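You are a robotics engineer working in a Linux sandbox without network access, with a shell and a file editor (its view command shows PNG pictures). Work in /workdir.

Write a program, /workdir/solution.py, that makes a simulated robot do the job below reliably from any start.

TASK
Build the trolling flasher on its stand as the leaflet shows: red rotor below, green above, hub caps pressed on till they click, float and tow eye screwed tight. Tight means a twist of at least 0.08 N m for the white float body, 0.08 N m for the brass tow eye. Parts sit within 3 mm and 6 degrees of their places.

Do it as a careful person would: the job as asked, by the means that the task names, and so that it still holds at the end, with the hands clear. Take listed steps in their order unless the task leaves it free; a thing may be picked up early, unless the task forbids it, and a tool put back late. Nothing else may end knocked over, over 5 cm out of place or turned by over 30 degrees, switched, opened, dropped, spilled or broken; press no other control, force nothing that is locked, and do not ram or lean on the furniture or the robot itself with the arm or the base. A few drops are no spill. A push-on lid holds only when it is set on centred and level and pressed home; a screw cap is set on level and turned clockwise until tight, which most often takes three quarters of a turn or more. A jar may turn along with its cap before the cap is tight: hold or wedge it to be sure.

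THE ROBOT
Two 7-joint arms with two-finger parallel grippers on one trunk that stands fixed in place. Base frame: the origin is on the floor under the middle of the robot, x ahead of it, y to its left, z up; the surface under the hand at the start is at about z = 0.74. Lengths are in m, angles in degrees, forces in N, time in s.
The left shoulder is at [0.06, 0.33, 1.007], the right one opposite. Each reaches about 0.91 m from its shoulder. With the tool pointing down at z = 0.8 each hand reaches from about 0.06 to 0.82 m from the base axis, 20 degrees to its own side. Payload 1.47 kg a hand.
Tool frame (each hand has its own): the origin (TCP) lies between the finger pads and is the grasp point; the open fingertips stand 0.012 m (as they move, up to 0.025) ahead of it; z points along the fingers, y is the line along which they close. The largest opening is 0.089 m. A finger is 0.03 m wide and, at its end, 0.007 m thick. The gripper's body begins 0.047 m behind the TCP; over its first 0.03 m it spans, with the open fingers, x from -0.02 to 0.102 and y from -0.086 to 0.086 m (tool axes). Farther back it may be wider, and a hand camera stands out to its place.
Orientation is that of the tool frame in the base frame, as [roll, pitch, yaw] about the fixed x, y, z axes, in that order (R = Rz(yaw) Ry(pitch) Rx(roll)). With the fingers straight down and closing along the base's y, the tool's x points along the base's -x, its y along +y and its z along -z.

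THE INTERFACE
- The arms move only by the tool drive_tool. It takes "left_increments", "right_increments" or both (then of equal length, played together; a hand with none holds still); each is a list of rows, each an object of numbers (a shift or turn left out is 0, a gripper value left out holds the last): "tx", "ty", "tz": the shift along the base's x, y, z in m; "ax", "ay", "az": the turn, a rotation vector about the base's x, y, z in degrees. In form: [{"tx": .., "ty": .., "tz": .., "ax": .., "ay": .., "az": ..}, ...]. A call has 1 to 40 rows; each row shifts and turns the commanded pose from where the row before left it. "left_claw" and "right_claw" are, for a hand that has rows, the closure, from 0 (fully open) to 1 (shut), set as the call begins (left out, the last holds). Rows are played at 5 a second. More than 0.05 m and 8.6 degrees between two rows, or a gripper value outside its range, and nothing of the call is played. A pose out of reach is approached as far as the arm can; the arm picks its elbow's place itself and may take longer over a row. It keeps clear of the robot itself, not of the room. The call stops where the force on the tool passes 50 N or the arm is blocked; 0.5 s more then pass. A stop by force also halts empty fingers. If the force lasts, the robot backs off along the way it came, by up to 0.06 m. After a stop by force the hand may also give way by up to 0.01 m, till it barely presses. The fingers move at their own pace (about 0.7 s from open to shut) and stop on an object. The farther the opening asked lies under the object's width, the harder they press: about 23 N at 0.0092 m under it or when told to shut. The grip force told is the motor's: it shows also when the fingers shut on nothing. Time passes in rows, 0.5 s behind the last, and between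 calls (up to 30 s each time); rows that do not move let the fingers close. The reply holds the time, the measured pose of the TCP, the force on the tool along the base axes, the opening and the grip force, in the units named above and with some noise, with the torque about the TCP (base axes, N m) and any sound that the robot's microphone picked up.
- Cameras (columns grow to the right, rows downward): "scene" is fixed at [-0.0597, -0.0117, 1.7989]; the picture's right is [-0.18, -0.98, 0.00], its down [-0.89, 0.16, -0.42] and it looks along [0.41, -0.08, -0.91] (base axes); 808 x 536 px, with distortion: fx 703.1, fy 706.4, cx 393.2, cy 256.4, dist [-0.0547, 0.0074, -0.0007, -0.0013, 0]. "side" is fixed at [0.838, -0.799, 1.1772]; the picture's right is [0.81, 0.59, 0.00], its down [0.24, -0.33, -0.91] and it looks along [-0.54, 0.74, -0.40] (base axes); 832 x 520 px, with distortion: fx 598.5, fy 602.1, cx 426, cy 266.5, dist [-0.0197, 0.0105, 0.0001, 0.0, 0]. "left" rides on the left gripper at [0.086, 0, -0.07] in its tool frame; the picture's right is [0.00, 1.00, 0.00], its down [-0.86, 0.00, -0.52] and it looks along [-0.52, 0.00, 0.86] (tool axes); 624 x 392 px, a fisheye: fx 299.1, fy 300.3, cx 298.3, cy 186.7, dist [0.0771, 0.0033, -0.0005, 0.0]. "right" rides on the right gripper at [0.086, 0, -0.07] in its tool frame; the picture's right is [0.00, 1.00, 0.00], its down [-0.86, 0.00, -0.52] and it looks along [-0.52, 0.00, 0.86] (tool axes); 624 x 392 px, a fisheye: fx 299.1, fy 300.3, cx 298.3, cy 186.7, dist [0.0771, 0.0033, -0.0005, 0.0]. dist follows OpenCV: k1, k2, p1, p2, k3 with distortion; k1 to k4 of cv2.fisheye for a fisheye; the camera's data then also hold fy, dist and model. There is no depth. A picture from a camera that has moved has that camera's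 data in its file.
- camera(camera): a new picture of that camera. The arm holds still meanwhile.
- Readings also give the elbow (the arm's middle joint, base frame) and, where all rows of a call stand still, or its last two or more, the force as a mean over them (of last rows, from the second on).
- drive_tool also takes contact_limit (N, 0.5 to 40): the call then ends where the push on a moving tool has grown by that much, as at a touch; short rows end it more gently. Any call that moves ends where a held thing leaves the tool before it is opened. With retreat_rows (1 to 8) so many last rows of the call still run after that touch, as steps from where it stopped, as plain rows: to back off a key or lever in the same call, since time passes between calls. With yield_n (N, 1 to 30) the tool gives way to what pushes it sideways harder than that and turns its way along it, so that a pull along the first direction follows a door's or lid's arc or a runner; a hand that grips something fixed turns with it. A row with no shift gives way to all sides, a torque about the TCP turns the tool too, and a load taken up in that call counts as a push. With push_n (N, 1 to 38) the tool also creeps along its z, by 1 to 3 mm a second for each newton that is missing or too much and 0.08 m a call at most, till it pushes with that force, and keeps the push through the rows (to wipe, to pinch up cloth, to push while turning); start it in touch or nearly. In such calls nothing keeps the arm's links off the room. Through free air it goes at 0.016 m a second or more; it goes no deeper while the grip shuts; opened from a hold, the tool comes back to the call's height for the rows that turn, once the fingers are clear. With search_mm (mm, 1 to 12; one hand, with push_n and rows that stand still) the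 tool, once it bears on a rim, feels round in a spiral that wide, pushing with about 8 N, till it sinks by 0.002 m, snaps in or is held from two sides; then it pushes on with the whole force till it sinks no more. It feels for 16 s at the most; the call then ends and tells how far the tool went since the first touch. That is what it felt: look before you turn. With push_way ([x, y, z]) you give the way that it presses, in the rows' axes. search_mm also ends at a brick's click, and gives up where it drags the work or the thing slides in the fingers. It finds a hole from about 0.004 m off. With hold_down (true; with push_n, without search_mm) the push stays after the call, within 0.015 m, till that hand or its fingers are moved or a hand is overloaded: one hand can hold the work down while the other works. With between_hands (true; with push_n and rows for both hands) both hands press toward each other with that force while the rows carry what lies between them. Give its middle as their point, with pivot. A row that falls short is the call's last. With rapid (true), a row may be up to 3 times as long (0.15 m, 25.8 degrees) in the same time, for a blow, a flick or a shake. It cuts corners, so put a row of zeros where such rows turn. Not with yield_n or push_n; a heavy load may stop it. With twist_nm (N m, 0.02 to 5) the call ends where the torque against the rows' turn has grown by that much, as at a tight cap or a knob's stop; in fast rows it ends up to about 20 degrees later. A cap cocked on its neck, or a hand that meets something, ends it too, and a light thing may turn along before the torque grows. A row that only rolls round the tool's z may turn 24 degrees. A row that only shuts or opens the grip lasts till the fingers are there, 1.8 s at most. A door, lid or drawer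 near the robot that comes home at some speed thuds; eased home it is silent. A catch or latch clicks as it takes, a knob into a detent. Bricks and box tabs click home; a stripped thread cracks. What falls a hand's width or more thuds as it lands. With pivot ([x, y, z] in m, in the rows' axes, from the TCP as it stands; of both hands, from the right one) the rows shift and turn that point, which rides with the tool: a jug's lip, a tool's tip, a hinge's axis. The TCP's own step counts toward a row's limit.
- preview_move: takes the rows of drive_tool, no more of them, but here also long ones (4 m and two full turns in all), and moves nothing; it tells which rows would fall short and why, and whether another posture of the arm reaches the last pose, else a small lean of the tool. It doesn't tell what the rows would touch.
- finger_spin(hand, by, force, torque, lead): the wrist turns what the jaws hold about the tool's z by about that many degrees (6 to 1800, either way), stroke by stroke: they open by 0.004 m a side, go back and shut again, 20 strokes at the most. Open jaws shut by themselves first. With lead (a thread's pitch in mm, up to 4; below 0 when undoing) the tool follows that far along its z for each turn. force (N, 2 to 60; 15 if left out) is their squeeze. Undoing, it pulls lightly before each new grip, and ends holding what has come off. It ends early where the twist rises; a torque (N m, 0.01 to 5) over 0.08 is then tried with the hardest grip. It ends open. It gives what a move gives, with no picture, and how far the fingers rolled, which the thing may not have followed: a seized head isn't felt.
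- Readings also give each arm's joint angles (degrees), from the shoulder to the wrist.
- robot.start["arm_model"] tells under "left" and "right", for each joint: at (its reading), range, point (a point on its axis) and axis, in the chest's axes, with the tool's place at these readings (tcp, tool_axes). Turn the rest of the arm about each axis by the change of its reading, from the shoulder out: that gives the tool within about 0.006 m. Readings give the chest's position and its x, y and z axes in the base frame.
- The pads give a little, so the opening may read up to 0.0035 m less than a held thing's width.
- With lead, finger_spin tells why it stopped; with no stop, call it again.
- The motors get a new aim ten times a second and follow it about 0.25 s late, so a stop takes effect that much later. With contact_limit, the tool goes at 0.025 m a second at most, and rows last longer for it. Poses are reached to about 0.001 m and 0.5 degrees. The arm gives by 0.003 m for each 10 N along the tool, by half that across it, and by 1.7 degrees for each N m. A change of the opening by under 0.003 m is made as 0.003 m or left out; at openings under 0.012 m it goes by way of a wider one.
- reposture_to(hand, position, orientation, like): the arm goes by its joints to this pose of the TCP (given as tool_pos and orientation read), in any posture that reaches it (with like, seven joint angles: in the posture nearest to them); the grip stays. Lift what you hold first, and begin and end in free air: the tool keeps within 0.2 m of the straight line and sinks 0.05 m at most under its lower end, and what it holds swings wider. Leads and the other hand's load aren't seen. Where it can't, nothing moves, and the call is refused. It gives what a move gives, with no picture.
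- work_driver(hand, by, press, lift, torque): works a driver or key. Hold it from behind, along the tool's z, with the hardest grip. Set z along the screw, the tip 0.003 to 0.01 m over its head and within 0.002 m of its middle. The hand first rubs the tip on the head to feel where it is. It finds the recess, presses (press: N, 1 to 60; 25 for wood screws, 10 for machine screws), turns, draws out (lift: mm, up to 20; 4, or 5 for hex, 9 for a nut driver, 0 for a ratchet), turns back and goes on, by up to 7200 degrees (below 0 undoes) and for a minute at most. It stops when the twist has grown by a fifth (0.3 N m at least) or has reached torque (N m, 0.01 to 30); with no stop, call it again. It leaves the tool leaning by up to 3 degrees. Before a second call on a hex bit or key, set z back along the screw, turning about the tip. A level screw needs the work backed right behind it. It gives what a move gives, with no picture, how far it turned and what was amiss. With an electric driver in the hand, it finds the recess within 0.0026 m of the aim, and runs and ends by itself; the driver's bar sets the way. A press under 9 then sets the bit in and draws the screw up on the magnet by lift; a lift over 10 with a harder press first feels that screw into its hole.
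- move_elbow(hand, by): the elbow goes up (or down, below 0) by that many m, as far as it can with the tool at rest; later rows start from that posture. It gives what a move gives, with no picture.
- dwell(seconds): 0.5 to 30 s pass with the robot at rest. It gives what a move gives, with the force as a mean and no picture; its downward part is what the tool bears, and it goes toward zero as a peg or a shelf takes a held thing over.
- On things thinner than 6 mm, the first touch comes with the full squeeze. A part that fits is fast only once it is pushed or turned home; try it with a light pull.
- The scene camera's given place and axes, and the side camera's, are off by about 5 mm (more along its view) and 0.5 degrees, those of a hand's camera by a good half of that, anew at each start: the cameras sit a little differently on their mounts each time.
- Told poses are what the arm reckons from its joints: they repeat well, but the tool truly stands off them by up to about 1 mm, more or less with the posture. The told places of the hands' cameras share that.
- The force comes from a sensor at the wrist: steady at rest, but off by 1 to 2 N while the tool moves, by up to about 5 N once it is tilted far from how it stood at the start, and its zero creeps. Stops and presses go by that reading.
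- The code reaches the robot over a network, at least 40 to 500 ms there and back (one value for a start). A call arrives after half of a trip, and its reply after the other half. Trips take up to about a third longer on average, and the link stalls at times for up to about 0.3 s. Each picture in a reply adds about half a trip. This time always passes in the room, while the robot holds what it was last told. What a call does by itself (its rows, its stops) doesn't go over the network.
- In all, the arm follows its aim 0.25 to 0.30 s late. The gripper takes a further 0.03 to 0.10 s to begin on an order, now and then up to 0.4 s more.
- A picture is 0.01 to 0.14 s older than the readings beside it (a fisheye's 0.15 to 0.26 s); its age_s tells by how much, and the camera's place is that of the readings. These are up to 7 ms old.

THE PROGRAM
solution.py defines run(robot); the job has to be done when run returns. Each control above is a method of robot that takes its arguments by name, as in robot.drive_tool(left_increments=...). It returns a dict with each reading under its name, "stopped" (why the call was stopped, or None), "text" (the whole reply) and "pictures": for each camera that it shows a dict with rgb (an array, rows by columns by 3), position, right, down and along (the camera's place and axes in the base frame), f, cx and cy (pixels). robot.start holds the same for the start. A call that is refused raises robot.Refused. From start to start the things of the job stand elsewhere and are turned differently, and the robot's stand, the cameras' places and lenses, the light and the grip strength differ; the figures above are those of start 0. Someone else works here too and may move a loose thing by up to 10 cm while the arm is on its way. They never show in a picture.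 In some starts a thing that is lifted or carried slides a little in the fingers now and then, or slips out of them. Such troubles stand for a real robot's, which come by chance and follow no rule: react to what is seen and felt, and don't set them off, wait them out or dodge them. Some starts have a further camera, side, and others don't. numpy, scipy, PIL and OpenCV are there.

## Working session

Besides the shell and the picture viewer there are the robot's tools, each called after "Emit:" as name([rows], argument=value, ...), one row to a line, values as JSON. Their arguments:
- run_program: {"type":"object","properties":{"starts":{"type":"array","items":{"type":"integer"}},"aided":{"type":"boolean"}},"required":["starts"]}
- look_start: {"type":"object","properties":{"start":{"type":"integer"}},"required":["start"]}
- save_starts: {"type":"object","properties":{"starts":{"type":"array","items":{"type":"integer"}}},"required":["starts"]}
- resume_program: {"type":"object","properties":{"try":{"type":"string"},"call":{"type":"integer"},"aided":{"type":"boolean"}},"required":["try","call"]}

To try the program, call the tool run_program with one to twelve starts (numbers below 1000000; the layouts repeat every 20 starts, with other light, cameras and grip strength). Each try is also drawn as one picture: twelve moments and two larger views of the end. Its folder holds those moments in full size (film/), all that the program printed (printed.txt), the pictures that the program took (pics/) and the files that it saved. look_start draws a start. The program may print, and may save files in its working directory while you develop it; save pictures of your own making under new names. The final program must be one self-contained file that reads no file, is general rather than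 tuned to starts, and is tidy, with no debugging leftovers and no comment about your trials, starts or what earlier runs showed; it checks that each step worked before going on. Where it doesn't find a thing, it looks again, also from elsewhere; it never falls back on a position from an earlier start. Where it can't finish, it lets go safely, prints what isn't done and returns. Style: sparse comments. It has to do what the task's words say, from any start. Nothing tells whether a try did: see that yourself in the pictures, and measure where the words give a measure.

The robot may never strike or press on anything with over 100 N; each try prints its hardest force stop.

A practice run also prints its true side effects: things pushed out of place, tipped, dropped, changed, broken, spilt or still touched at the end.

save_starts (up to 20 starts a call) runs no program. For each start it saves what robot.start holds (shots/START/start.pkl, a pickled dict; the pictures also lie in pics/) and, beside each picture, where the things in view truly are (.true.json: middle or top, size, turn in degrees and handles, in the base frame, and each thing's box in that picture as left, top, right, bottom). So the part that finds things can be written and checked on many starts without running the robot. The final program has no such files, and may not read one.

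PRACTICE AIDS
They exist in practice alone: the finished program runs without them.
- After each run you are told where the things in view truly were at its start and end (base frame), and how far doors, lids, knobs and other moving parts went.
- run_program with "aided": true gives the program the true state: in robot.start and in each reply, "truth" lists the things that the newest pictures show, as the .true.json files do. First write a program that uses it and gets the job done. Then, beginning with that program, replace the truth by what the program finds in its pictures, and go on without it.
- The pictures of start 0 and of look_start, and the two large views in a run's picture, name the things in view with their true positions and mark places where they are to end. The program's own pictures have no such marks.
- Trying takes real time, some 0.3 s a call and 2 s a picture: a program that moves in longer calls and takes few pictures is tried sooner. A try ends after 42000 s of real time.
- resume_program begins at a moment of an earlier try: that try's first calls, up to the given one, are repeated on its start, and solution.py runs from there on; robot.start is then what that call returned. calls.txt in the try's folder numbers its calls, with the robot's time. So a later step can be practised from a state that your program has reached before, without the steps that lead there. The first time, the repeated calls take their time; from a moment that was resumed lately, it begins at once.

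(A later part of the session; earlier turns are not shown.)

```bash
cd /workdir && cat src/j_plan.py
```

```text
# ------------------------------------------------------------------ grasps

# Room (mm a side) between pads and part before a grip, and on letting go.
GAPE, LEEWAY = 2.5, 2.5
STANDOFF, LIFT = 0.05, 0.022


def face(x=(0, 0), y=(0, 0), z=(0, 0)):
    return box(*[np.linspace(a, b, int((b - a) / 1.2) + 1) for a, b in (x, y, z)])


def pinches(kind):
    """Ways to squeeze a part: closing direction, width, points between the pads, step between grasps, and a cost.

    The part can be set on from those that cost less than 0.5.
    """
    if kind.sort == 'keel':
        return [(Y, 12, face(x=(-18, 18), z=(0, 32)), 4, 0), (X, 36, face(y=(-6, 6), z=(0, 32)), 4, 0.3),
                (X, 5, face(z=(34, 86)), 5, 1), (Y, 5, face(z=(34, 86)), 5, 1)]
    if kind.sort == 'bead':
        return [(Y, 14.8, face(z=(1.5, 10.5)), 2, 0), (Z, 12, lathe((5, 6), sides=12), 3, 0.7)]
    if kind.sort == 'hub':
        return [(turn(Z * a) @ Y, *pinch) for a in range(0, 90, 15)
                for pinch in ((15, face(z=(11.5, 24)), 3, 0), (56, face(z=(0, 11.5)), 3, 0.3))]
    if kind.sort == 'cap':
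        return [(Y, 17.4, face(z=(1.5, 10.3)), 1.5, 0), (Y, 47, face(z=(-2, 3.5)), 3, 1)]
    if kind.sort == 'float':
        return [(Y, 5, face(z=(46, 110)), 6, 0), (Y, 30, face(z=(15, 35)), 4, 0.5), (Y, 16, face(z=(0, 7.4)), 3, 0.7)]
    if kind.sort == 'eye':
        return [(Y, 4, face(x=(-10, 10), z=(13, 28)), 3, 0),
                (X, 26, face(y=(-2, 2), z=(13, 19)), 3, 1), (Z, 29.7, face(x=(-6, 6), y=(-2, 2), z=(14.85, 14.85)), 3, 1.2),
                *[(turn(Z * a) @ X, 14, face(z=(0, 7.5)), 1.5, 0.5) for a in range(0, 180, 15)]]
    pitch = turn(X * (30 if kind.colour == RED else -30))
    return [(Y, 12, face(x=(-7.5, 11), z=(0, 11)), 2, 0),
            (pitch @ Z, 1, face(x=(22, 62), y=(-12, 12))[::3] @ pitch.T + [0, 0, 5.5], 6, 0.7),
            (Y, 8, face(x=(-4, 4), z=(-9, 0)), 3, 0.5), (X, 8, face(y=(-4, 4), z=(-9, 0)), 3, 0.5)]


def pad_places(faces, cloud, width, step):
    """Where the pads' ends may lie (x and z of the tool's axes, in which the points are given), with a cost for each."""
    reach = int((np.ptp(faces[:, 0]) / 2 + 13) / step)
    x = (faces[:, 0].min() + faces[:, 0].max()) / 2 + step * np.arange(-reach, reach + 1)
    z = np.arange(faces[:, 2].min() + 3.5, faces[:, 2].max() + 3.7 + step, min(step * 0.7, 4))
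    grid = len(z), len(x)
    x, z = (a.reshape(-1, 1) for a in np.meshgrid(x, z))
    weight = np.clip(np.minimum(14.7 - np.abs(faces[:, 0] - x), 19.4 - np.abs(faces[:, 2] - z + 20.6)) / 2.5, 0, 1)
    share = weight / (weight.sum(1, keepdims=True) + 1e-9)
    middle = share @ faces
    spread = np.sqrt(np.maximum(share @ (faces ** 2).sum(1) - (middle ** 2).sum(1), 0)) * weight.max(1)
    out, aside, ahead = np.abs(cloud[:, 1] - faces[0, 1]) - width / 2, np.abs(cloud[:, 0] - x), cloud[:, 2] - z
    finger = np.maximum(np.maximum(aside - 15, ahead), out - GAPE - np.where(ahead < -9, 14, 7.2))
    palm = np.maximum(aside - 32, ahead + finger_tip(width) + 47) - 3
    spare = np.minimum(np.where(out > 0.4, finger, 9), palm).min(1)
    cost = 2.5 / (spread + 0.01) + 0.015 * np.abs(middle[:, 0] - x[:, 0]) + 0.25 * np.maximum(0, 3 - spare)
    cost = np.where((spread > 1.3) & (spare > 1), cost, 99).reshape(grid)
    shallower = np.minimum.accumulate(np.vstack([np.full(grid[1], 99), cost[:-1]]))
    return np.c_[x, z, cost.ravel()][(cost < shallower - 0.02).ravel()]


class Grasps:
    """Poses of the tool in a part's frame. Those of one family differ only by a shift."""

    def __init__(self, rows):
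        self.T, self.width, self.cost, self.sets, family = (np.array(column) for column in zip(*rows))
        _, self.first, self.family = np.unique(family, return_index=True, return_inverse=True)

    def fingers(self, gape):
        """Points on the fingers' ends, in the part's frame."""
        x, side, out, z = np.array([*itertools.product((-14, 0, 14), (-1, 1), (0, 7.2 + gape), (0,)),
                                    *itertools.product((-15, 15), (-1, 1), (5,), (-9, -20))]).T
        tips = np.array([finger_tip(w) for w in self.width])[:, None]
        local = np.stack(np.broadcast_arrays(x, side * (self.width[:, None] / 2 + out), tips + z), -1) * MM
        return local @ self.T[:, :3, :3].transpose(0, 2, 1) + self.T[:, None, :3, 3]


@functools.cache
def grasps_of(kind):
    cloud = np.vstack([kind.shape.cloud, kind.shape.edge[kind.shape.sharp]]) / MM
    rows, families = [], itertools.count(0, 2)
    for closing, width, faces, step, extra in pinches(kind):
        for a in range(0, 360, 10 if kind.sort == 'vane' and not extra else 15):
            R = turn(closing * a) @ frame(closing, -Z if abs(closing[2]) < 0.8 else X)[:3, :3]
            family, y = next(families), faces[0] @ R[:, 1]
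            for x, z, cost in pad_places(faces @ R, cloud @ R, width, step):
                T = pose(R, R @ [x, y, z - finger_tip(width)] * MM)
                straight = a == 0 and abs(x) < 0.1
                sets = extra < 0.5 and (straight or kind.sort not in ('cap', 'float', 'eye'))
                rows += [(T @ pose(turn(Z * 180 * k)), width, cost + extra, sets, family + k) for k in (0, 1)]
    return Grasps(rows)


def rough_grasps(kind, T):
    """Grasps from above on whatever sticks out farthest. They only serve to move a part into the open."""
    rows = []
    for family, (yaw, lean) in enumerate(itertools.product(range(0, 360, 10), (0, -22, 22))):
        R = (inv(T) @ pointing_down(yaw, Z))[:3, :3] @ turn(Y * lean)
        cloud, core = kind.shape.cloud @ R / MM, kind.core @ R / MM
        for x, tip in itertools.product(core[0] + np.arange(-16, 17, 4), cloud[:, 2].max() - np.array([1.2, 3, 6, 13.5])):
            inside = cloud[(np.abs(cloud[:, 0] - x) < 15) & (cloud[:, 2] < tip)]
            if len(inside) > 5 and cloud[:, 2].min() > tip - 60:
                low, high = inside[:, 1].min(), inside[:, 1].max()
                these, those = (inside[np.abs(inside[:, 1] - y) < 1][:, ::2] for y in (low, high))
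                askew = np.linalg.norm(these[:, None] - those, axis=2).min() / (high - low + 1)
                if askew < 0.5 and high - low < 70:
                    G = pose(R, R @ [x, (low + high) / 2, tip - finger_tip(high - low)] * MM)
                    rim = min(min(tip - side[:, 1].min(), 15 - np.abs(side[:, 0] - x).min()) for side in (these, those))
                    lever = abs((these[:, 0].mean() + those[:, 0].mean()) / 2 - core[0])
                    rows.append((G, high - low, 8 * askew + 5 / (rim + 0.5) + lever / 10 + abs(lean) / 30, False, family))
    return Grasps(rows) if rows else grasps_of(kind)


def rests(kind, up, spots, drop, space):
    """Free poses of a part that hangs with `up` upward a little over the spots."""
    turns = [turn(Z * yaw) @ swing(up, Z) for yaw in range(0, 360, 30)]
    height = drop - ((kind.shape.vertices - kind.shape.middle) @ up).min()
    poses = [pose(R, spot + Z * height - R @ kind.shape.middle) for spot in spots for R in turns]
    return np.array([T for T in poses if space.of_bodies([(kind.shape, T)], 0.002) > 0.5 * MM])


def twins(kind, T):
    """The poses in which a part looks just as it does in this one."""
    poses = [T @ pose(turn(Z * a)) for a in range(0, 360, kind.spin or 15)]
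    if kind.sort == 'bead':
        poses += [S @ pose(turn(X * 180), Z * 12 * MM) for S in poses]
    return np.array(poses)


def unspun(kind, T, before):
    """A round part's new pose, without the turn about its axis that no picture can show."""
    return T if kind.spin else pose(swing(before[:3, 2], T[:3, 2]) @ before[:3, :3], T[:3, 3])


def cheapest(bounds, exact, tries=400):
    """The best of exact(i), a tuple that begins with a cost no less than bounds[i], or None."""
    best = None
    for i in np.argsort(bounds, kind='stable')[:tries]:
        if bounds[i] >= (best[0] - 0.15 if best else np.inf):
            break
        found = exact(i)
        if found and (not best or found[0] < best[0]):
            best = found
    return best


def crowding(clear):
    return np.where(clear > 0.7 * MM, 0.35 * np.maximum(0, 3.5 - clear / MM), np.inf)


class Holds:
    """How well a hand can take a part at one of some places, or set it on there, with each grasp."""

    def __init__(self, hand, grasps, places, space, setting):
        self.hand, self.grasps, self.places, self.space, self.setting = hand, grasps, places, space, setting
        self.gape = LEEWAY if setting else GAPE
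        tools = places[:, None] @ grasps.T[grasps.first]
        lean = np.degrees(np.arccos(np.clip(-tools[..., 2, 2], -1, 1)))
        tried = (lean < 78) & (np.bincount(grasps.family, grasps.sets) >= setting)
        self.q, cost = np.zeros((*lean.shape, 7)), np.full(lean.shape, np.inf)
        if tried.any():
            self.q[tried], cost[tried] = hand.chain.solve(tools[tried])
        cost += 6 * np.maximum(0, (space.room.stand[1, 3] - tools[..., 1, 3] + 0.2 * tools[..., 1, 2]) * hand.side)
        for T in () if setting else hand.tried:
            cost += 1.2 * ((tools[..., :3, :3] * T[:3, :3]).sum((2, 3)) > 2.85)
        self.loose = np.where(grasps.sets >= setting, (cost + (lean / 50) ** 2)[:, grasps.family], np.inf)
        self.bounds, self.fingers = self.loose.copy(), grasps.fingers(self.gape)
        for bounds, T in zip(self.bounds, places):
            ok = np.isfinite(bounds)
            if ok.any():
                bounds[ok] += crowding(space.of_points(apply(T, self.fingers[ok])).min(1))
        self.bound, self.known = self.bounds.min(0), {}

    def check(self, place, g):
        T, q = self.places[place] @ self.grasps.T[g], self.q[place, self.grasps.family[g]]
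        opening = self.grasps.width[g] + 2 * self.gape
        near = self.space.of_bodies(gripper(T, self.grasps.width[g])[:1], 0.004)
        way = Z if self.setting else -T[:3, 2]
        for shift in (0 * Z, 0.012 * way, 0.028 * way, STANDOFF * way, LIFT * Z):
            if near > 0.7 * MM:
                bodies = gripper(shifted(T, shift), opening)
                near = min(near, self.space.of_bodies(bodies[1:], 0.008) - 0.003, self.space.of_bodies(bodies[:1], 0.004))
        if near <= 0.7 * MM:
            return None
        chain, out = self.hand.chain, shifted(T, 1.1 * STANDOFF * way)
        there = chain.posture(out)
        if there is not None and np.abs(there - q).max() < 45:
            near = min(near, *(self.space.of_arms(Stance(chain, *at, opening), 0.004) for at in ((T, q), (out, there))))
            if near > 0.7 * MM:
                return max(self.bounds[place, g], self.loose[place, g] + crowding(near)), self.places[place]

    def exact(self, g):
        """Cost and place for one grasp, or None."""
        if g not in self.known:
            self.known[g] = cheapest(self.bounds[:, g], lambda place: self.check(place, g))
        return self.known[g]


def taking_over(G, width, ends, only=None):
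    """Cost and grasp for a hand that takes a part over from the grasp G and then sets it on."""
    grasps, giver = ends.grasps, gripper(G, width + 2 * LEEWAY)
    spread = np.degrees(np.arccos(np.clip(grasps.T[:, :3, 2] @ G[:3, 2], -1, 1)))
    loose = np.where((spread > 55) & (spread < 145), grasps.cost + ((spread - 90) / 45) ** 2, np.inf)
    bounds = loose + ends.bound
    ok = np.flatnonzero(np.isfinite(bounds))
    if len(ok):
        points = apply(inv(G), ends.fingers[ok].reshape(-1, 3))
        bounds[ok] += crowding(giver[0][0].distance(points).reshape(len(ok), -1).min(1) - MM)

    def exact(g):
        near, opening = 0.005, grasps.width[g] + 2 * GAPE
        for a, b in ((0, 0), (0.012, 0), (0, 0.012), (0.03, 0), (0, 0.03)):
            if near > 1.7 * MM:
                these, those = gripper(backed(G, a), width + 2 * LEEWAY), gripper(backed(grasps.T[g], b), opening)
                near = min(apart(these[:1], those[:1], near), apart(these[1:], those, 0.009) - 0.004,
                           apart(these[:1], those[1:], 0.009) - 0.004)
        end = near > 1.7 * MM and ends.exact(g)
        return end and (max(bounds[g], loose[g] + end[0] + crowding(near - MM)), g)

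    return cheapest(bounds, exact, 25) if only is None else exact(only) or None


# Who takes a part with which grasp, the part's pose for that, and what for: to 'set' it on, 'pass' it on or 'move' it.
Pick = collections.namedtuple('Pick', 'cost hand grasps g place purpose')


def plan_pick(starts, purpose, bounds, onward, limit=np.inf):
    """The cheapest Pick, or None. onward(hand, g) costs what follows, at no less than bounds(hand)."""
    best = None
    for hand, start in starts.items():
        def exact(g):
            first = start.exact(g)
            last = first and onward(hand, g)
            return last and Pick(start.grasps.cost[g] + first[0] + last[0], hand, start.grasps, g, first[1], purpose)

        least = start.grasps.cost + start.bound + bounds(hand)
        found = cheapest(np.where(least < limit, least, np.inf), exact, 4000 if purpose == 'move' else 400)
        if found and found.cost < limit:
            best, limit = found, found.cost
    return best


def plan_fetch(starts, ends):
    """How to pick a part up so that this hand, or after it the other, can set it on."""
    def passed(hand, g):
        found = taking_over(ends[hand].grasps.T[g], ends[hand].grasps.width[g], ends[hand.other])
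        return found and (found[0] + 2,)

    direct = plan_pick(starts, 'set', lambda hand: ends[hand].bound, lambda hand, g: ends[hand].exact(g))
    return plan_pick(starts, 'pass', lambda hand: (ends[hand].grasps.cost + ends[hand.other].bound).min() + 2.6, passed,
                     direct.cost if direct else np.inf) or direct


# The grasp and the stroke (degrees) to turn a built part with. The float's rod has to pass the gripper's housing.
WRENCHES = {sort: (Grasps([(T, width, 0, False, 0)]), span) for sort, T, width, span in (
    ('float', pointing_down(0, Z * 0.025) @ pose(turn(Y * -30)) @ pose(None, [0.003, 0, -0.014]), 30, 60),
    ('eye', pointing_down(0, Z * (14 + finger_tip(4)) * MM), 4, 180))}


def plan_stroke(hand, part, space):
    """The cost of the best stroke with which the hand can turn a built part, and its poses and postures."""
    grasp, span = WRENCHES[part.kind.sort]
    holds = Holds(hand, grasp, np.array([part.T @ pose(turn(Z * -a)) for a in range(0, 360, 15)]), space, False)
    costs = np.array([(np.isfinite(bound) and holds.check(k, 0) or [np.inf])[0] for k, (bound,) in enumerate(holds.bounds)])
    strokes = (np.arange(0, 360, part.kind.spin or 15)[:, None] + np.arange(0, span + 1, 15)) % 360 // 15
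    q = holds.q[:, 0]
    costs = np.where(np.abs(np.diff(q[strokes], axis=1)).max((1, 2)) < 35, costs[strokes].max(1), np.inf)
    return costs.min(), [(holds.places[k] @ grasp.T[0], q[k]) for k in strokes[costs.argmin()]]


def plan_meeting(giver, G, width, space):
    """Where in the air the other hand can take the giver's part with the grasp G: the part's pose, or None."""
    taker, own = giver.other, inv(giver.grip)
    local = frame(own[:3, 2] - G[:3, 2], own[:3, 2] + G[:3, 2], (own[:3, 3] + G[:3, 3]) / 2)
    across, centre = -Y * giver.side, space.room.stand[:3, 3]
    places, bounds = [], []
    for x, y, z, yaw, pitch in itertools.product((-0.1, 0), (-0.24, -0.16, 0.16, 0.24), (0.09, 0.14, 0.2, 0.27),
                                                 (-30, 0, 30), (-25, 0)):
        spot = np.array([np.mean([T[0, 3] for _, T in space.room.trays]) + 0.03 + x, centre[1] + y, TABLE + z])
        R = turn(Z * yaw) @ turn(Y * pitch)
        places.append(frame(R @ across, R @ -Z, spot) @ inv(local))
        bounds.append(5 * z + 2 * norm(spot - giver.T[:3, 3]) + sum(gap(places[-1] @ G, T)[0] < 0.05 for T in taker.tried))
    places = np.array(places)
    (qa, first), (qb, second) = giver.chain.solve(places @ own), taker.chain.solve(places @ G)

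    def drawn_back(hand, T, q, opening):
        there = hand.chain.posture(backed(T, 1.2 * STANDOFF))
        return there is not None and np.abs(there - q).max() < 45 and Stance(hand.chain, backed(T, STANDOFF), there, opening)

    def exact(i):
        A, B = places[i] @ own, places[i] @ G
        held, taking = giver.stance(A, qa[i]), Stance(taker.chain, B, qb[i], width + 2 * GAPE)
        leaving, coming = drawn_back(giver, A, qa[i], giver.opening + 2 * LEEWAY), drawn_back(taker, B, qb[i], OPEN)
        if (leaving and coming and all(space.clearance(stance, 0.02) > 0.018 for stance in (held, taking, leaving, coming))
                and all(Space(space.room, [], [still]).of_arms(moving, 0.01) > 0.005
                        for still, moving in ((held, taking), (held, coming), (taking, leaving)))):
            return bounds[i], places[i]

    bounds = bounds + first + second
    found = cheapest(bounds, exact)
    return found and found[1]


def outlooks():
    """Tool poses whose camera looks at the origin, each with the camera's direction from there and a cost."""
    rows = []
    for yaw, rise, far, roll, off in itertools.product(range(0, 360, 15), (12, 22, 35, 50, 65), (0.15, 0.18, 0.22, 0.28),
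                                                       (-50, 0, 50), (-20, -5, 10)):
        R = turn(Z * yaw) @ turn(Y * rise)
        T = frame(R @ Z, R @ X, R @ X * -far) @ pose(turn(Z * roll) @ turn(X * off)) @ inv(MOUNT)
        rows.append((T, R @ -X, (far - 0.15) * 14 + (angle(T[:3, 2], -Z) / 75) ** 2))
    return [np.array(column) for column in zip(*rows)]


OUTLOOKS, OUTLOOK_SIDES, OUTLOOK_COSTS = outlooks()
OUTERMOST = np.vstack([box((-15, 15), (-50, 50), (12,)), box((0,), (-80, 80), (-45,)), box((-22, 32), (-53, 53), (-47, -110)),
                       box((-57, 104), (0,), (-85,))]) * MM


def plan_look(hand, points, space, bodies, banned=(), side=None, apart_by=80, rise=40):
    """A pose from which the hand's camera shows the points past the bodies, from `apart_by` degrees off a side."""
    centre = points.mean(0)
    poses = np.concatenate([OUTLOOKS, [shifted(hand.T, -centre)]])
    poses[:, :3, 3] += centre
    camera = hand.T @ MOUNT
    far, aim = norm(camera[:3, 3] - centre), angle(camera[:3, 2], centre - camera[:3, 3])
    sides = np.vstack([OUTLOOK_SIDES, unit(camera[:3, 3] - centre)])
    bounds = np.r_[OUTLOOK_COSTS, (far - 0.15) * 14 if aim < 24 else np.inf]
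    bounds += ((np.degrees(np.arcsin(sides[:, 2])) - rise) / 35) ** 2
    if side is not None:
        bounds += ((np.degrees(np.arccos(np.clip(sides @ unit(side), -1, 1))) - apart_by) / (0.45 * apart_by)) ** 2
    bounds += 12 * np.maximum(0, 0.1 - (poses[:, :3, 3] - 0.1 * poses[:, :3, 2] - space.room.stand[:3, 3])[:, 1] * hand.side)
    bounds += np.abs(hand.chain.roll(poses) - hand.chain.roll(hand.T)) / 300
    for T in banned:
        bounds[(np.linalg.norm(poses[:, :3, 3] - T[:3, 3], axis=1) < 0.04) & (poses[:, :3, 2] @ T[:3, 2] > 0.93)] = np.inf
    tried = np.flatnonzero(bounds < bounds.min() + 6)
    around = Space(space.room, space.bodies + [body for other in space.others for body in other.bodies[1:]])
    corners = OUTERMOST @ poses[tried, :3, :3].transpose(0, 2, 1) + poses[tried, None, :3, 3]
    bounds[tried[around.of_points(corners, 0.02).min(1) < 0.018]] = np.inf
    bounds += 2 * np.maximum(0, poses[:, :2, 2] @ unit(hand.chain.shoulder - centre)[:2])
    tried = np.argsort(bounds)[:300]
    q, cost = hand.chain.solve(poses[tried])

    def exact(i):
        T = poses[tried[i]]
        eye = apply(T, MOUNT[:3, 3])
        if space.clearance(hand.stance(T, q[i], OPEN), 0.014) > 0.012:
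            hidden = np.any([shape.hides(apply(inv(S), eye), apply(inv(S), points), -4 * MM)
                             for shape, S in bodies + gripper(T, OPEN)[:1]], 0)
            return bounds[tried[i]] + cost[i] + 3 * hidden.mean(), T

    found = cheapest(bounds[tried] + cost, exact, 150)
    return found and found[1]
```

```bash
cd /workdir && cat src/i_hand.py
```

```text
OPEN = 88.9
STILL = [{}]
SHARES = (0.25, 0.33, 0.33, 0.5, 1)
# The twist (N m) from which a screwed part is tight.
TIGHT = 0.08


class Setback(Exception):
    """Something went wrong that another attempt may mend."""


class Lost(Setback):
    """Things no longer lie where they were seen."""


class Blocked(Setback):
    """An arm finds no way from where it is."""


def line(A, B, step, degrees=6.0):
    far, turned_by = gap(A, B)
    count = max(1, math.ceil(max(far / step, turned_by / degrees) - 1e-6))
    return [between(A, B, (k + 1) / count) for k in range(count)]


def backed(T, distance):
    return shifted(T, -distance * T[:3, 2])


class Hand:
    """One arm with its gripper and camera. Openings are in mm."""

    def __init__(self, rig, name, chain):
        self.rig, self.name, self.chain = rig, name, chain
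        self.side = 1 if name == 'left' else -1
        self.mount, self.cast, self.bias = MOUNT, 0.0, np.zeros(3)
        self.held = self.grip = self.width = self.sets = self.sent = None
        self.tried, self.balks = [], []

    def read(self, reply):
        R = Rotation.from_euler('xyz', reply[self.name + '_orientation'], degrees=True).as_matrix()
        self.told = pose(R, reply[self.name + '_tool_pos'])
        self.q = np.array(reply[self.name + '_joint angles'])
        self.opening = reply[self.name + '_opening'] / MM
        self.force = np.array(reply[self.name + '_wrist_force'])
        self.moment = np.array(reply[self.name + '_moment'])

    @property
    def T(self):
        """The tool's pose, as its camera's data have it."""
        return shifted(self.told, self.bias)

    @property
    def order(self):
        """The pose that the arm has been told to keep. Rows count from here."""
        return shifted(self.sent, self.bias)

    @property
    def other(self):
        return self.rig.hands[OTHER[self.name]]

    @property
    def load(self):
        """The held part, as a list of (shape, pose in the tool frame)."""
        return [(self.held.shape, self.grip)] if self.held else []

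    def stance(self, T=None, q=None, opening=None):
        return Stance(self.chain, self.T if T is None else T, self.q if q is None else q,
                      self.opening if opening is None else opening, self.load)

    def call(self, name, path, **arguments):
        """Makes a call that moves along the path. Returns why it was stopped, if it was."""
        stopped = self.rig.call(name, **arguments)['stopped'] or ''
        if stopped: note('stopped', self.name, stopped[:150], self.force, self.moment)
        if "row's line" in stopped:
            fine = path[:1] + [S for A, B in itertools.pairwise(path) for S in line(A, B, 0.3 * MM, 0.3)]
            self.sent = shifted(min(fine, key=lambda S: np.dot(gap(S, self.T), (1 / MM, 1))), -self.bias)
        else:
            self.sent = self.told if stopped or 'push_n' in arguments else shifted(path[-1], -self.bias)
        for hand in (self, self.other):
            if hand.held and (hand.opening < min(hand.width / 3, 1) or hand is self and 'left the' in stopped):
                kind, hand.held = hand.held, None
                raise Lost(f'the {kind.name} slipped out of the fingers')
        return stopped

    def drive(self, poses, opening=None, rest=0, **options):
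        """Goes through the poses. Returns why it was stopped, if it was."""
        poses = [self.order, *poses]
        rows = [dict(zip(('tx', 'ty', 'tz', 'ax', 'ay', 'az'), np.r_[B[:3, 3] - A[:3, 3], turn_of(B @ inv(A))].tolist()))
                for A, B in itertools.pairwise(poses)] + STILL * rest
        poses += poses[-1:] * rest
        if opening is not None:
            options[self.name + '_claw'] = float(np.clip(1 - opening / OPEN, 0, 1))
        for k in range(0, len(rows), 40):
            stopped = self.call('drive_tool', poses[k:k + 41], **{self.name + '_increments': rows[k:k + 40]}, **options)
            if stopped:
                return stopped
        return ''

    def feel(self, goal, step, limit):
        """A straight move that ends at a touch. Tells whether there was one."""
        return bool(self.drive(line(self.order, goal, step), contact_limit=limit))

    def reaches(self, goal):
        """A straight move through free air. Tells whether the arm has made it."""
        for leeway in (0.002, 0.006):
            if self.drive(line(self.order, goal, 0.025, 8)):
                raise Lost(f'the {self.name} arm was held up')
            if gap(self.T, goal)[0] < leeway:
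                return True
            note('glide off', (self.T[:3, 3] - goal[:3, 3]) / MM, self.force)
            self.sent = self.told
        self.balk(goal)
        return False

    def glide(self, goal):
        if not self.reaches(goal):
            raise Blocked(f'the {self.name} arm gets no farther')

    def balk(self, goal):
        """Remembers that the arm would not go on from here towards the goal."""
        note('balk', self.name, self.T[:3, 3], goal[:3, 3])
        self.balks.append(shifted(self.T, 0.025 * unit(goal[:3, 3] - self.T[:3, 3])))

    def balks_at(self, T):
        return any(far < 0.02 and turned_by < 20 for far, turned_by in (gap(T, S) for S in self.balks))

    def jaws(self, opening):
        self.drive([], opening, rest=1)

    def let_go(self, opening=None):
        self.held = None
        self.jaws(opening or max(self.width, self.opening) + 2 * LEEWAY)

    @contextlib.contextmanager
    def leaving(self, opening, way):
        """Whatever happens within, the part stays where it is, and the hand opens and draws back."""
        self.held = None
        try:
            yield
        finally:
            self.jaws(opening)
            self.glide(shifted(self.order, way))

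    def reposture(self, T, q, share):
        """Goes to the posture by the joints. Where the robot declines, rows do a share of the way. Tells whether it is there."""
        angles = Rotation.from_matrix(T[:3, :3]).as_euler('xyz', degrees=True).tolist()
        try:
            stopped = self.call('reposture_to', [T], hand=self.name, position=(T[:3, 3] - self.bias).tolist(),
                                orientation=angles, like=q.tolist())
        except self.rig.robot.Refused:
            note('reposture refused', share, self.q, q)
            return self.sweep(self.q + share * (q - self.q)) and share == 1
        if stopped or gap(self.T, T)[0] > 0.01:
            self.sent = self.told
            raise Setback(f'the {self.name} arm was held up')
        return True

    def sweep(self, q):
        """Follows the tool's path to a posture with rows. Where that fails, it comes back the same way and tells so."""
        poses = self.chain.forward(np.linspace(self.q, q, 8))[0]
        poses[:, :3, 3] += self.order[:3, 3] - poses[0, :3, 3]
        way = [self.order] + [S for A, B in itertools.pairwise(poses) for S in line(A, B, 0.025, 7)]
        if not self.drive(way[1:], contact_limit=12) and gap(self.T, way[-1])[0] < 0.01:
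            return True
        k = np.argmin([np.dot(gap(S, self.T), (1 / MM, 1)) for S in way[:-1]])
        self.sent = self.told
        self.balk(way[k + 1])
        self.drive(line(self.order, way[k], 0.025, 7) + way[:k][::-1], contact_limit=12)
        self.sent = self.told
        return False

    def look(self):
        view = View(self.rig.robot.camera(camera=self.name)['pictures'][self.name], self.cast)
        view.tool = view.T @ inv(MOUNT)
        self.bias = view.tool[:3, 3] - self.told[:3, 3]
        view.T = view.tool @ self.mount
        view.hands = gripper(view.tool, self.opening + 0.8)[:2] + gripper(self.other.T, self.other.opening + 0.8)
        return view

    def tune(self, views):
        """Learns the camera's place and colours from some of its views with open fingers, and corrects these."""
        self.mount, self.cast = calibrate(views, self.opening + 0.8), colour_cast([view.rgb for view in views])
        for view in views:
            view.T, view.cast = view.tool @ self.mount, self.cast
        return views


class Turning:
    """A hand that turns the part between its fingers about its axis. Angles count clockwise from mid-stroke."""

    def __init__(self, hand, part, middle=0):
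        self.hand, self.centre, self.axis = hand, part[:3, 3], part[:3, 2]
        hand.drive([], rest=3)
        self.middle, self.idle = turned(hand.T, turn(self.axis * -middle), self.centre), self.twist

    @property
    def reached(self):
        return -turn_of(self.hand.order @ inv(self.middle)) @ self.axis

    @property
    def twist(self):
        return (self.hand.moment + np.cross(self.hand.T[:3, 3] - self.centre, self.hand.force)) @ self.axis

    def to(self, goal, step, sunk=0.0, **options):
        angles = np.linspace(self.reached, goal, math.ceil(abs(goal - self.reached) / step) + 1)[1:]
        poses = [shifted(turned(self.middle, turn(self.axis * -a), self.centre), self.axis * -sunk) for a in angles]
        return self.hand.drive(poses, **options)

    def regrip(self, start, opening):
        hand = self.hand
        hand.jaws(opening)
        hand.sent = hand.told
        upright = angle(hand.T[:3, 2], -self.axis) < 10
        if self.to(start, 22.5 if upright else 8, rest=3, rapid=upright):
            raise Setback(f'the {hand.name} arm was held up')
        self.idle = self.twist
        hand.jaws(0)
        if abs(hand.opening - hand.width) > 2.5:
            raise Lost('the fingers missed the part to be turned')

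    def screw(self, span, opening, turns, deeper=0.0):
        """Turns stroke by stroke, and slowly once it is stiff, to the thread's end. Tells whether it became tight."""
        twist, stiff, wary = 0, 0, 0
        for _ in range(round(turns * 360 / span) + 80):
            if self.reached > span / 2 - 1:
                turns -= span / 360
                if turns < 0:
                    break
                self.middle, deeper = shifted(self.middle, self.axis * -deeper), 0
                self.regrip(-span / 2, opening)
            if wary > 0:
                stopped = self.to(min(self.reached + 1.5, span / 2), 4, 0.003, rest=3)
            else:
                stopped = self.to(span / 2, 8.4 if span > 90 else 3, 0.0015, rest=3, twist_nm=0.075)
            twist = self.twist - self.idle
            stiff += twist > 0.045
            wary = 5 if stopped or twist > 0.045 else wary - 1
            note('stroke', turns, self.reached, twist, self.hand.force, self.hand.opening, self.hand.T[:3, 3] / MM)
            if twist > 2.2 * TIGHT or stiff > 28:
                break
        return twist > 1.2 * TIGHT


class Rig:
    def __init__(self, robot):
        self.robot, start = robot, robot.start
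        chest = pose(Rotation.from_matrix(np.array(start['chest axes']).T).as_matrix(), start['chest position'])
        self.hands = {name: Hand(self, name, Chain(start['arm_model'][name], chest)) for name in HANDS}
        self.sounds = ''
        for hand in self.hands.values():
            hand.read(start)
            hand.sent = hand.told

    def call(self, name, **arguments):
        self.reply = reply = getattr(self.robot, name)(**arguments)
        self.sounds += str(reply.get('heard', ''))
        if 'heard' in reply: note('heard', reply['heard'])
        for hand in self.hands.values():
            hand.read(reply)
        return reply


# --------------------------------------------------------- keeping clear

# Straight moves by which a hand gets into free air: back along its fingers, out to its own side, and up.
WAYS_OUT = np.array([(0, 0, 0), (0, 0, 3), (4, 0, 0), (0, 0, 7), (9, 0, 0), (0, 7, 2), (0, 0, 12), (8, 0, 8), (3, 13, 5),
                     (0, 0, 18)]) / 100
BALL_SIDES = unit([[0, 0, -1], [0.87, 0, -0.5], [0, 1, -0.1], [0.7, 0.7, -0.2], [0, -1, -0.3]])


def apart(these, those, reach):
    """Least distance between two lists of (shape, pose), up to `reach`."""
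    if not those:
        return reach
    middles, radii = np.array([apply(T, s.middle) for s, T in those]), np.array([s.radius for s, _ in those])
    for shape, T in these:
        back = inv(T)
        outside = np.linalg.norm(np.maximum(np.abs(apply(back, middles) - shape.middle) - shape.half, 0), axis=1)
        for k in np.flatnonzero(outside < radii + reach):
            other, S = those[k][0], back @ those[k][1]
            reach = other.nearest(apply(inv(S), shape.vertices), shape.nearest(apply(S, other.cloud), reach))
    return reach


class Stance:
    """The room that an arm takes up, with its gripper and what that holds."""

    def __init__(self, chain, T, q, opening, load=()):
        self.bodies = gripper(T, opening) + [(shape, T @ grip) for shape, grip in load]
        self.balls = chain.balls(q)
        self.from_foot = (cdist(self.balls, chain.other_foot) - BALL_RADII[:, None] - FOOT_RADII).min()


class Space:
    """What a hand has to keep clear of: the room, some bodies, and stances of the other arm."""

    def __init__(self, room, bodies, others=()):
        self.room, self.bodies, self.others = room, bodies, others

    def of_points(self, points, reach=0.004):
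        flat = points.reshape(-1, 3)
        d, low, high = self.room.distance(flat), flat.min(0), flat.max(0)
        for shape, T in self.bodies:
            middle = apply(T, shape.middle)
            if norm(middle - np.clip(middle, low, high)) < shape.radius + reach:
                local = apply(inv(T), flat)
                near = (np.abs(local - shape.middle) < shape.half + reach).all(1)
                d[near] = np.minimum(d[near], shape.distance(local[near]))
        return d.reshape(points.shape[:-1])

    def of_bodies(self, bodies, reach):
        for shape, T in bodies:
            reach = min(reach, self.room.distance(apply(T, shape.cloud)).min())
        return apart(bodies, self.bodies, reach) if reach > -MM else reach

    def tall(self):
        points = np.vstack([np.empty((0, 3))] + [apply(T, shape.cloud[::6]) for shape, T in self.bodies])
        return points[points[:, 2] > TABLE + 0.06]

    def of_arms(self, stance, reach):
        points = stance.balls[ARM_BALLS, None] + (BALL_RADII[ARM_BALLS, None, None] + 0.01) * BALL_SIDES
        reach = min(reach, self.room.above(points).min(), stance.from_foot)
        reach = (cdist(self.tall, stance.balls[:10]) - BALL_RADII[:10]).min(initial=reach)
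        for other in self.others:
            gaps = cdist(stance.balls, other.balls) - BALL_RADII[:, None] - BALL_RADII
            reach = min(reach, gaps[ARM_BALLS[:, None] | ARM_BALLS].min())
        return reach

    def from_others(self, stance, reach):
        reach = self.of_arms(stance, reach)
        for other in self.others:
            reach = apart(stance.bodies, other.bodies, reach + 0.006) - 0.006 if reach > -MM else reach
        return reach

    def clearance(self, stance, reach=0.012):
        reach = self.from_others(stance, reach)
        return self.of_bodies(stance.bodies, reach) if reach > -MM else reach

    def open_spots(self):
        """The places on the table or a tray, one for each hand, with the most level room round them."""
        middle = self.room.stand[:3, 3]
        spots = middle + box(np.arange(-0.25, 0.1, 0.015), np.arange(-0.45, 0.46, 0.015), (0, 0.012))
        spots = spots[(spots[:, 0] > 0.28) & (np.abs(spots[:, 1] - middle[1]) > 0.13)]
        level, room = np.ones(len(spots), bool), -0.06 * np.linalg.norm(spots - middle, axis=1)
        for radius in np.arange(0.01, 0.085, 0.01):
            ring = spots[level, None] + lathe((radius, 0.006), sides=20)
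            level[level] = ((np.abs(self.of_points(ring, 0.007) - 0.006) < MM) & self.room.allows(ring)).all(1)
            room += 0.01 * level
            if not level.any():
                break
        return [spots[np.where((spots[:, 1] > middle[1]) == left, room, -1).argmax()] for left in (True, False)]

    def way_out(self, hand):
        """The roomiest way, aside and then up, for a hand that is hemmed in."""
        best, found = -np.inf, []
        if self.clearance(hand.stance(), 0.03) < 0.025:
            for far, yaw in [(0, 0), *itertools.product((0.03, 0.06, 0.1), range(0, 360, 30))]:
                aside = shifted(hand.T, far * turn(Z * yaw) @ X)
                above, room = shifted(aside, Z * 0.07), 0.008
                if hand.chain.goes_on(hand.q, aside) and hand.chain.goes_on(hand.q, above):
                    for T in line(hand.T, aside, 0.01) + line(aside, above, 0.01):
                        room = self.clearance(hand.stance(T), room) if room > best else room
                    if room > best + 0.3 * MM:
                        best, found = room, [aside, above]
        return found

    def route(self, hand, goal, roundabout=False):
        """Legs to the goal: a pose each, with the joint angles before and after it where the move is by the joints.

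        A roundabout way leads through one more posture, which is sought at random.
        """
        ends = hand.T, goal
        ways = np.array([[shifted(backed(T, back), [0, out * hand.side, up]) for back, out, up in WAYS_OUT] for T in ends])
        qs, costs = (a.reshape(2, len(WAYS_OUT), -1) for a in hand.chain.solve(ways.reshape(-1, 4, 4)))
        usable = np.isfinite(costs[..., 0]) & (np.abs(qs - qs[:, :1]).max(2) < 60)
        if not usable[1, 0]:
            return None
        qs[0], usable[0, 0] = hand.q + qs[0] - qs[0, 0], True
        margins = [self.clearance(hand.stance(T, q)) for T, q in zip(ends, qs[:, 0])]
        if margins[1] < MM or hand.balks_at(goal):
            return None

        def straight(P, Q, q, margin):
            return all(self.clearance(hand.stance(T, q)) > margin and not hand.balks_at(T) for T in line(P, Q, 0.012))

        @functools.cache
        def leads_out(end, k):
            return (self.clearance(hand.stance(ways[end, k], qs[end, k])) > 0.01
                    and straight(ends[end], ways[end, k], qs[end, k], min(margins[end], 0.005) - MM))

        def swung(qa, qb, widening):
            count = int(np.abs((qb - qa) * [1, 1, 1, 1, 0.6, 0.6, 0.4]).max() / 2.5) + 3
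            steps = np.linspace(qa, qb, count)
            poses = hand.chain.forward(steps)[0]
            points = poses[:, :3, 3]
            stray = np.linalg.norm(points - np.linspace(points[0], points[-1], count), axis=1).max()
            if stray > 0.18 or points[:, 2].min() < points[[0, -1], 2].min() - 0.04 or any(map(hand.balks_at, poses[1:])):
                return False
            order = np.argsort(np.arange(1, count - 1) * 0.618 % 1) + 1
            needed = 0.009 + widening * np.minimum(order, count - 1 - order).clip(max=5)
            return all(self.clearance(hand.stance(poses[k], steps[k]), room + MM) > room for k, room in zip(order, needed))

        far, turned_by = gap(*ends)
        if far < 0.3 * MM and turned_by < 0.3:
            return []
        if (far < 0.08 and turned_by < 30 and np.abs(hand.q - qs[1, 0]).max() < 45 and not locks(hand.q, qs[1, 0])
                and straight(*ends, qs[1, 0], min(margins) - 2 * MM)):
            return [(goal, None, None)]
        detours = np.linalg.norm(WAYS_OUT, axis=1) + WAYS_OUT.any(1) * (0.06 + locks(qs, qs[:, :1]))
        choices = sorted(itertools.product(*map(np.flatnonzero, usable), (0,) if roundabout else (0.003, 0)),
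                         key=lambda k: detours[0, k[0]] + detours[1, k[1]] + 0.35 * (k[2] == 0))
        attempts = ((a, b, widening) for a, b, widening in choices if leads_out(0, a) and leads_out(1, b))
        rng = np.random.default_rng(0)
        for a, b, widening in itertools.islice(itertools.cycle(attempts), 800) if roundabout else attempts:
            swings = [(ways[1, b], qs[0, a], qs[1, b])]
            if roundabout:
                via = qs[0, a] + rng.random() * (qs[1, b] - qs[0, a]) + rng.normal(size=7) * [22, 20, 0, 22, 25, 22, 30]
                via = np.clip(via, *(hand.chain.range + [15, -15]).T)
                T = hand.chain.forward(via[None])[0][0]
                if via[3] < 40 or self.clearance(hand.stance(T, via), 0.025) < 0.02:
                    continue
                swings = [(T, qs[0, a], via), (ways[1, b], via, qs[1, b])]
            if all(swung(qa, qb, widening) for _, qa, qb in swings):
                return [(ways[0, a], None, None)] * bool(a) + swings + [(goal, None, None)] * bool(b)
        return None
```

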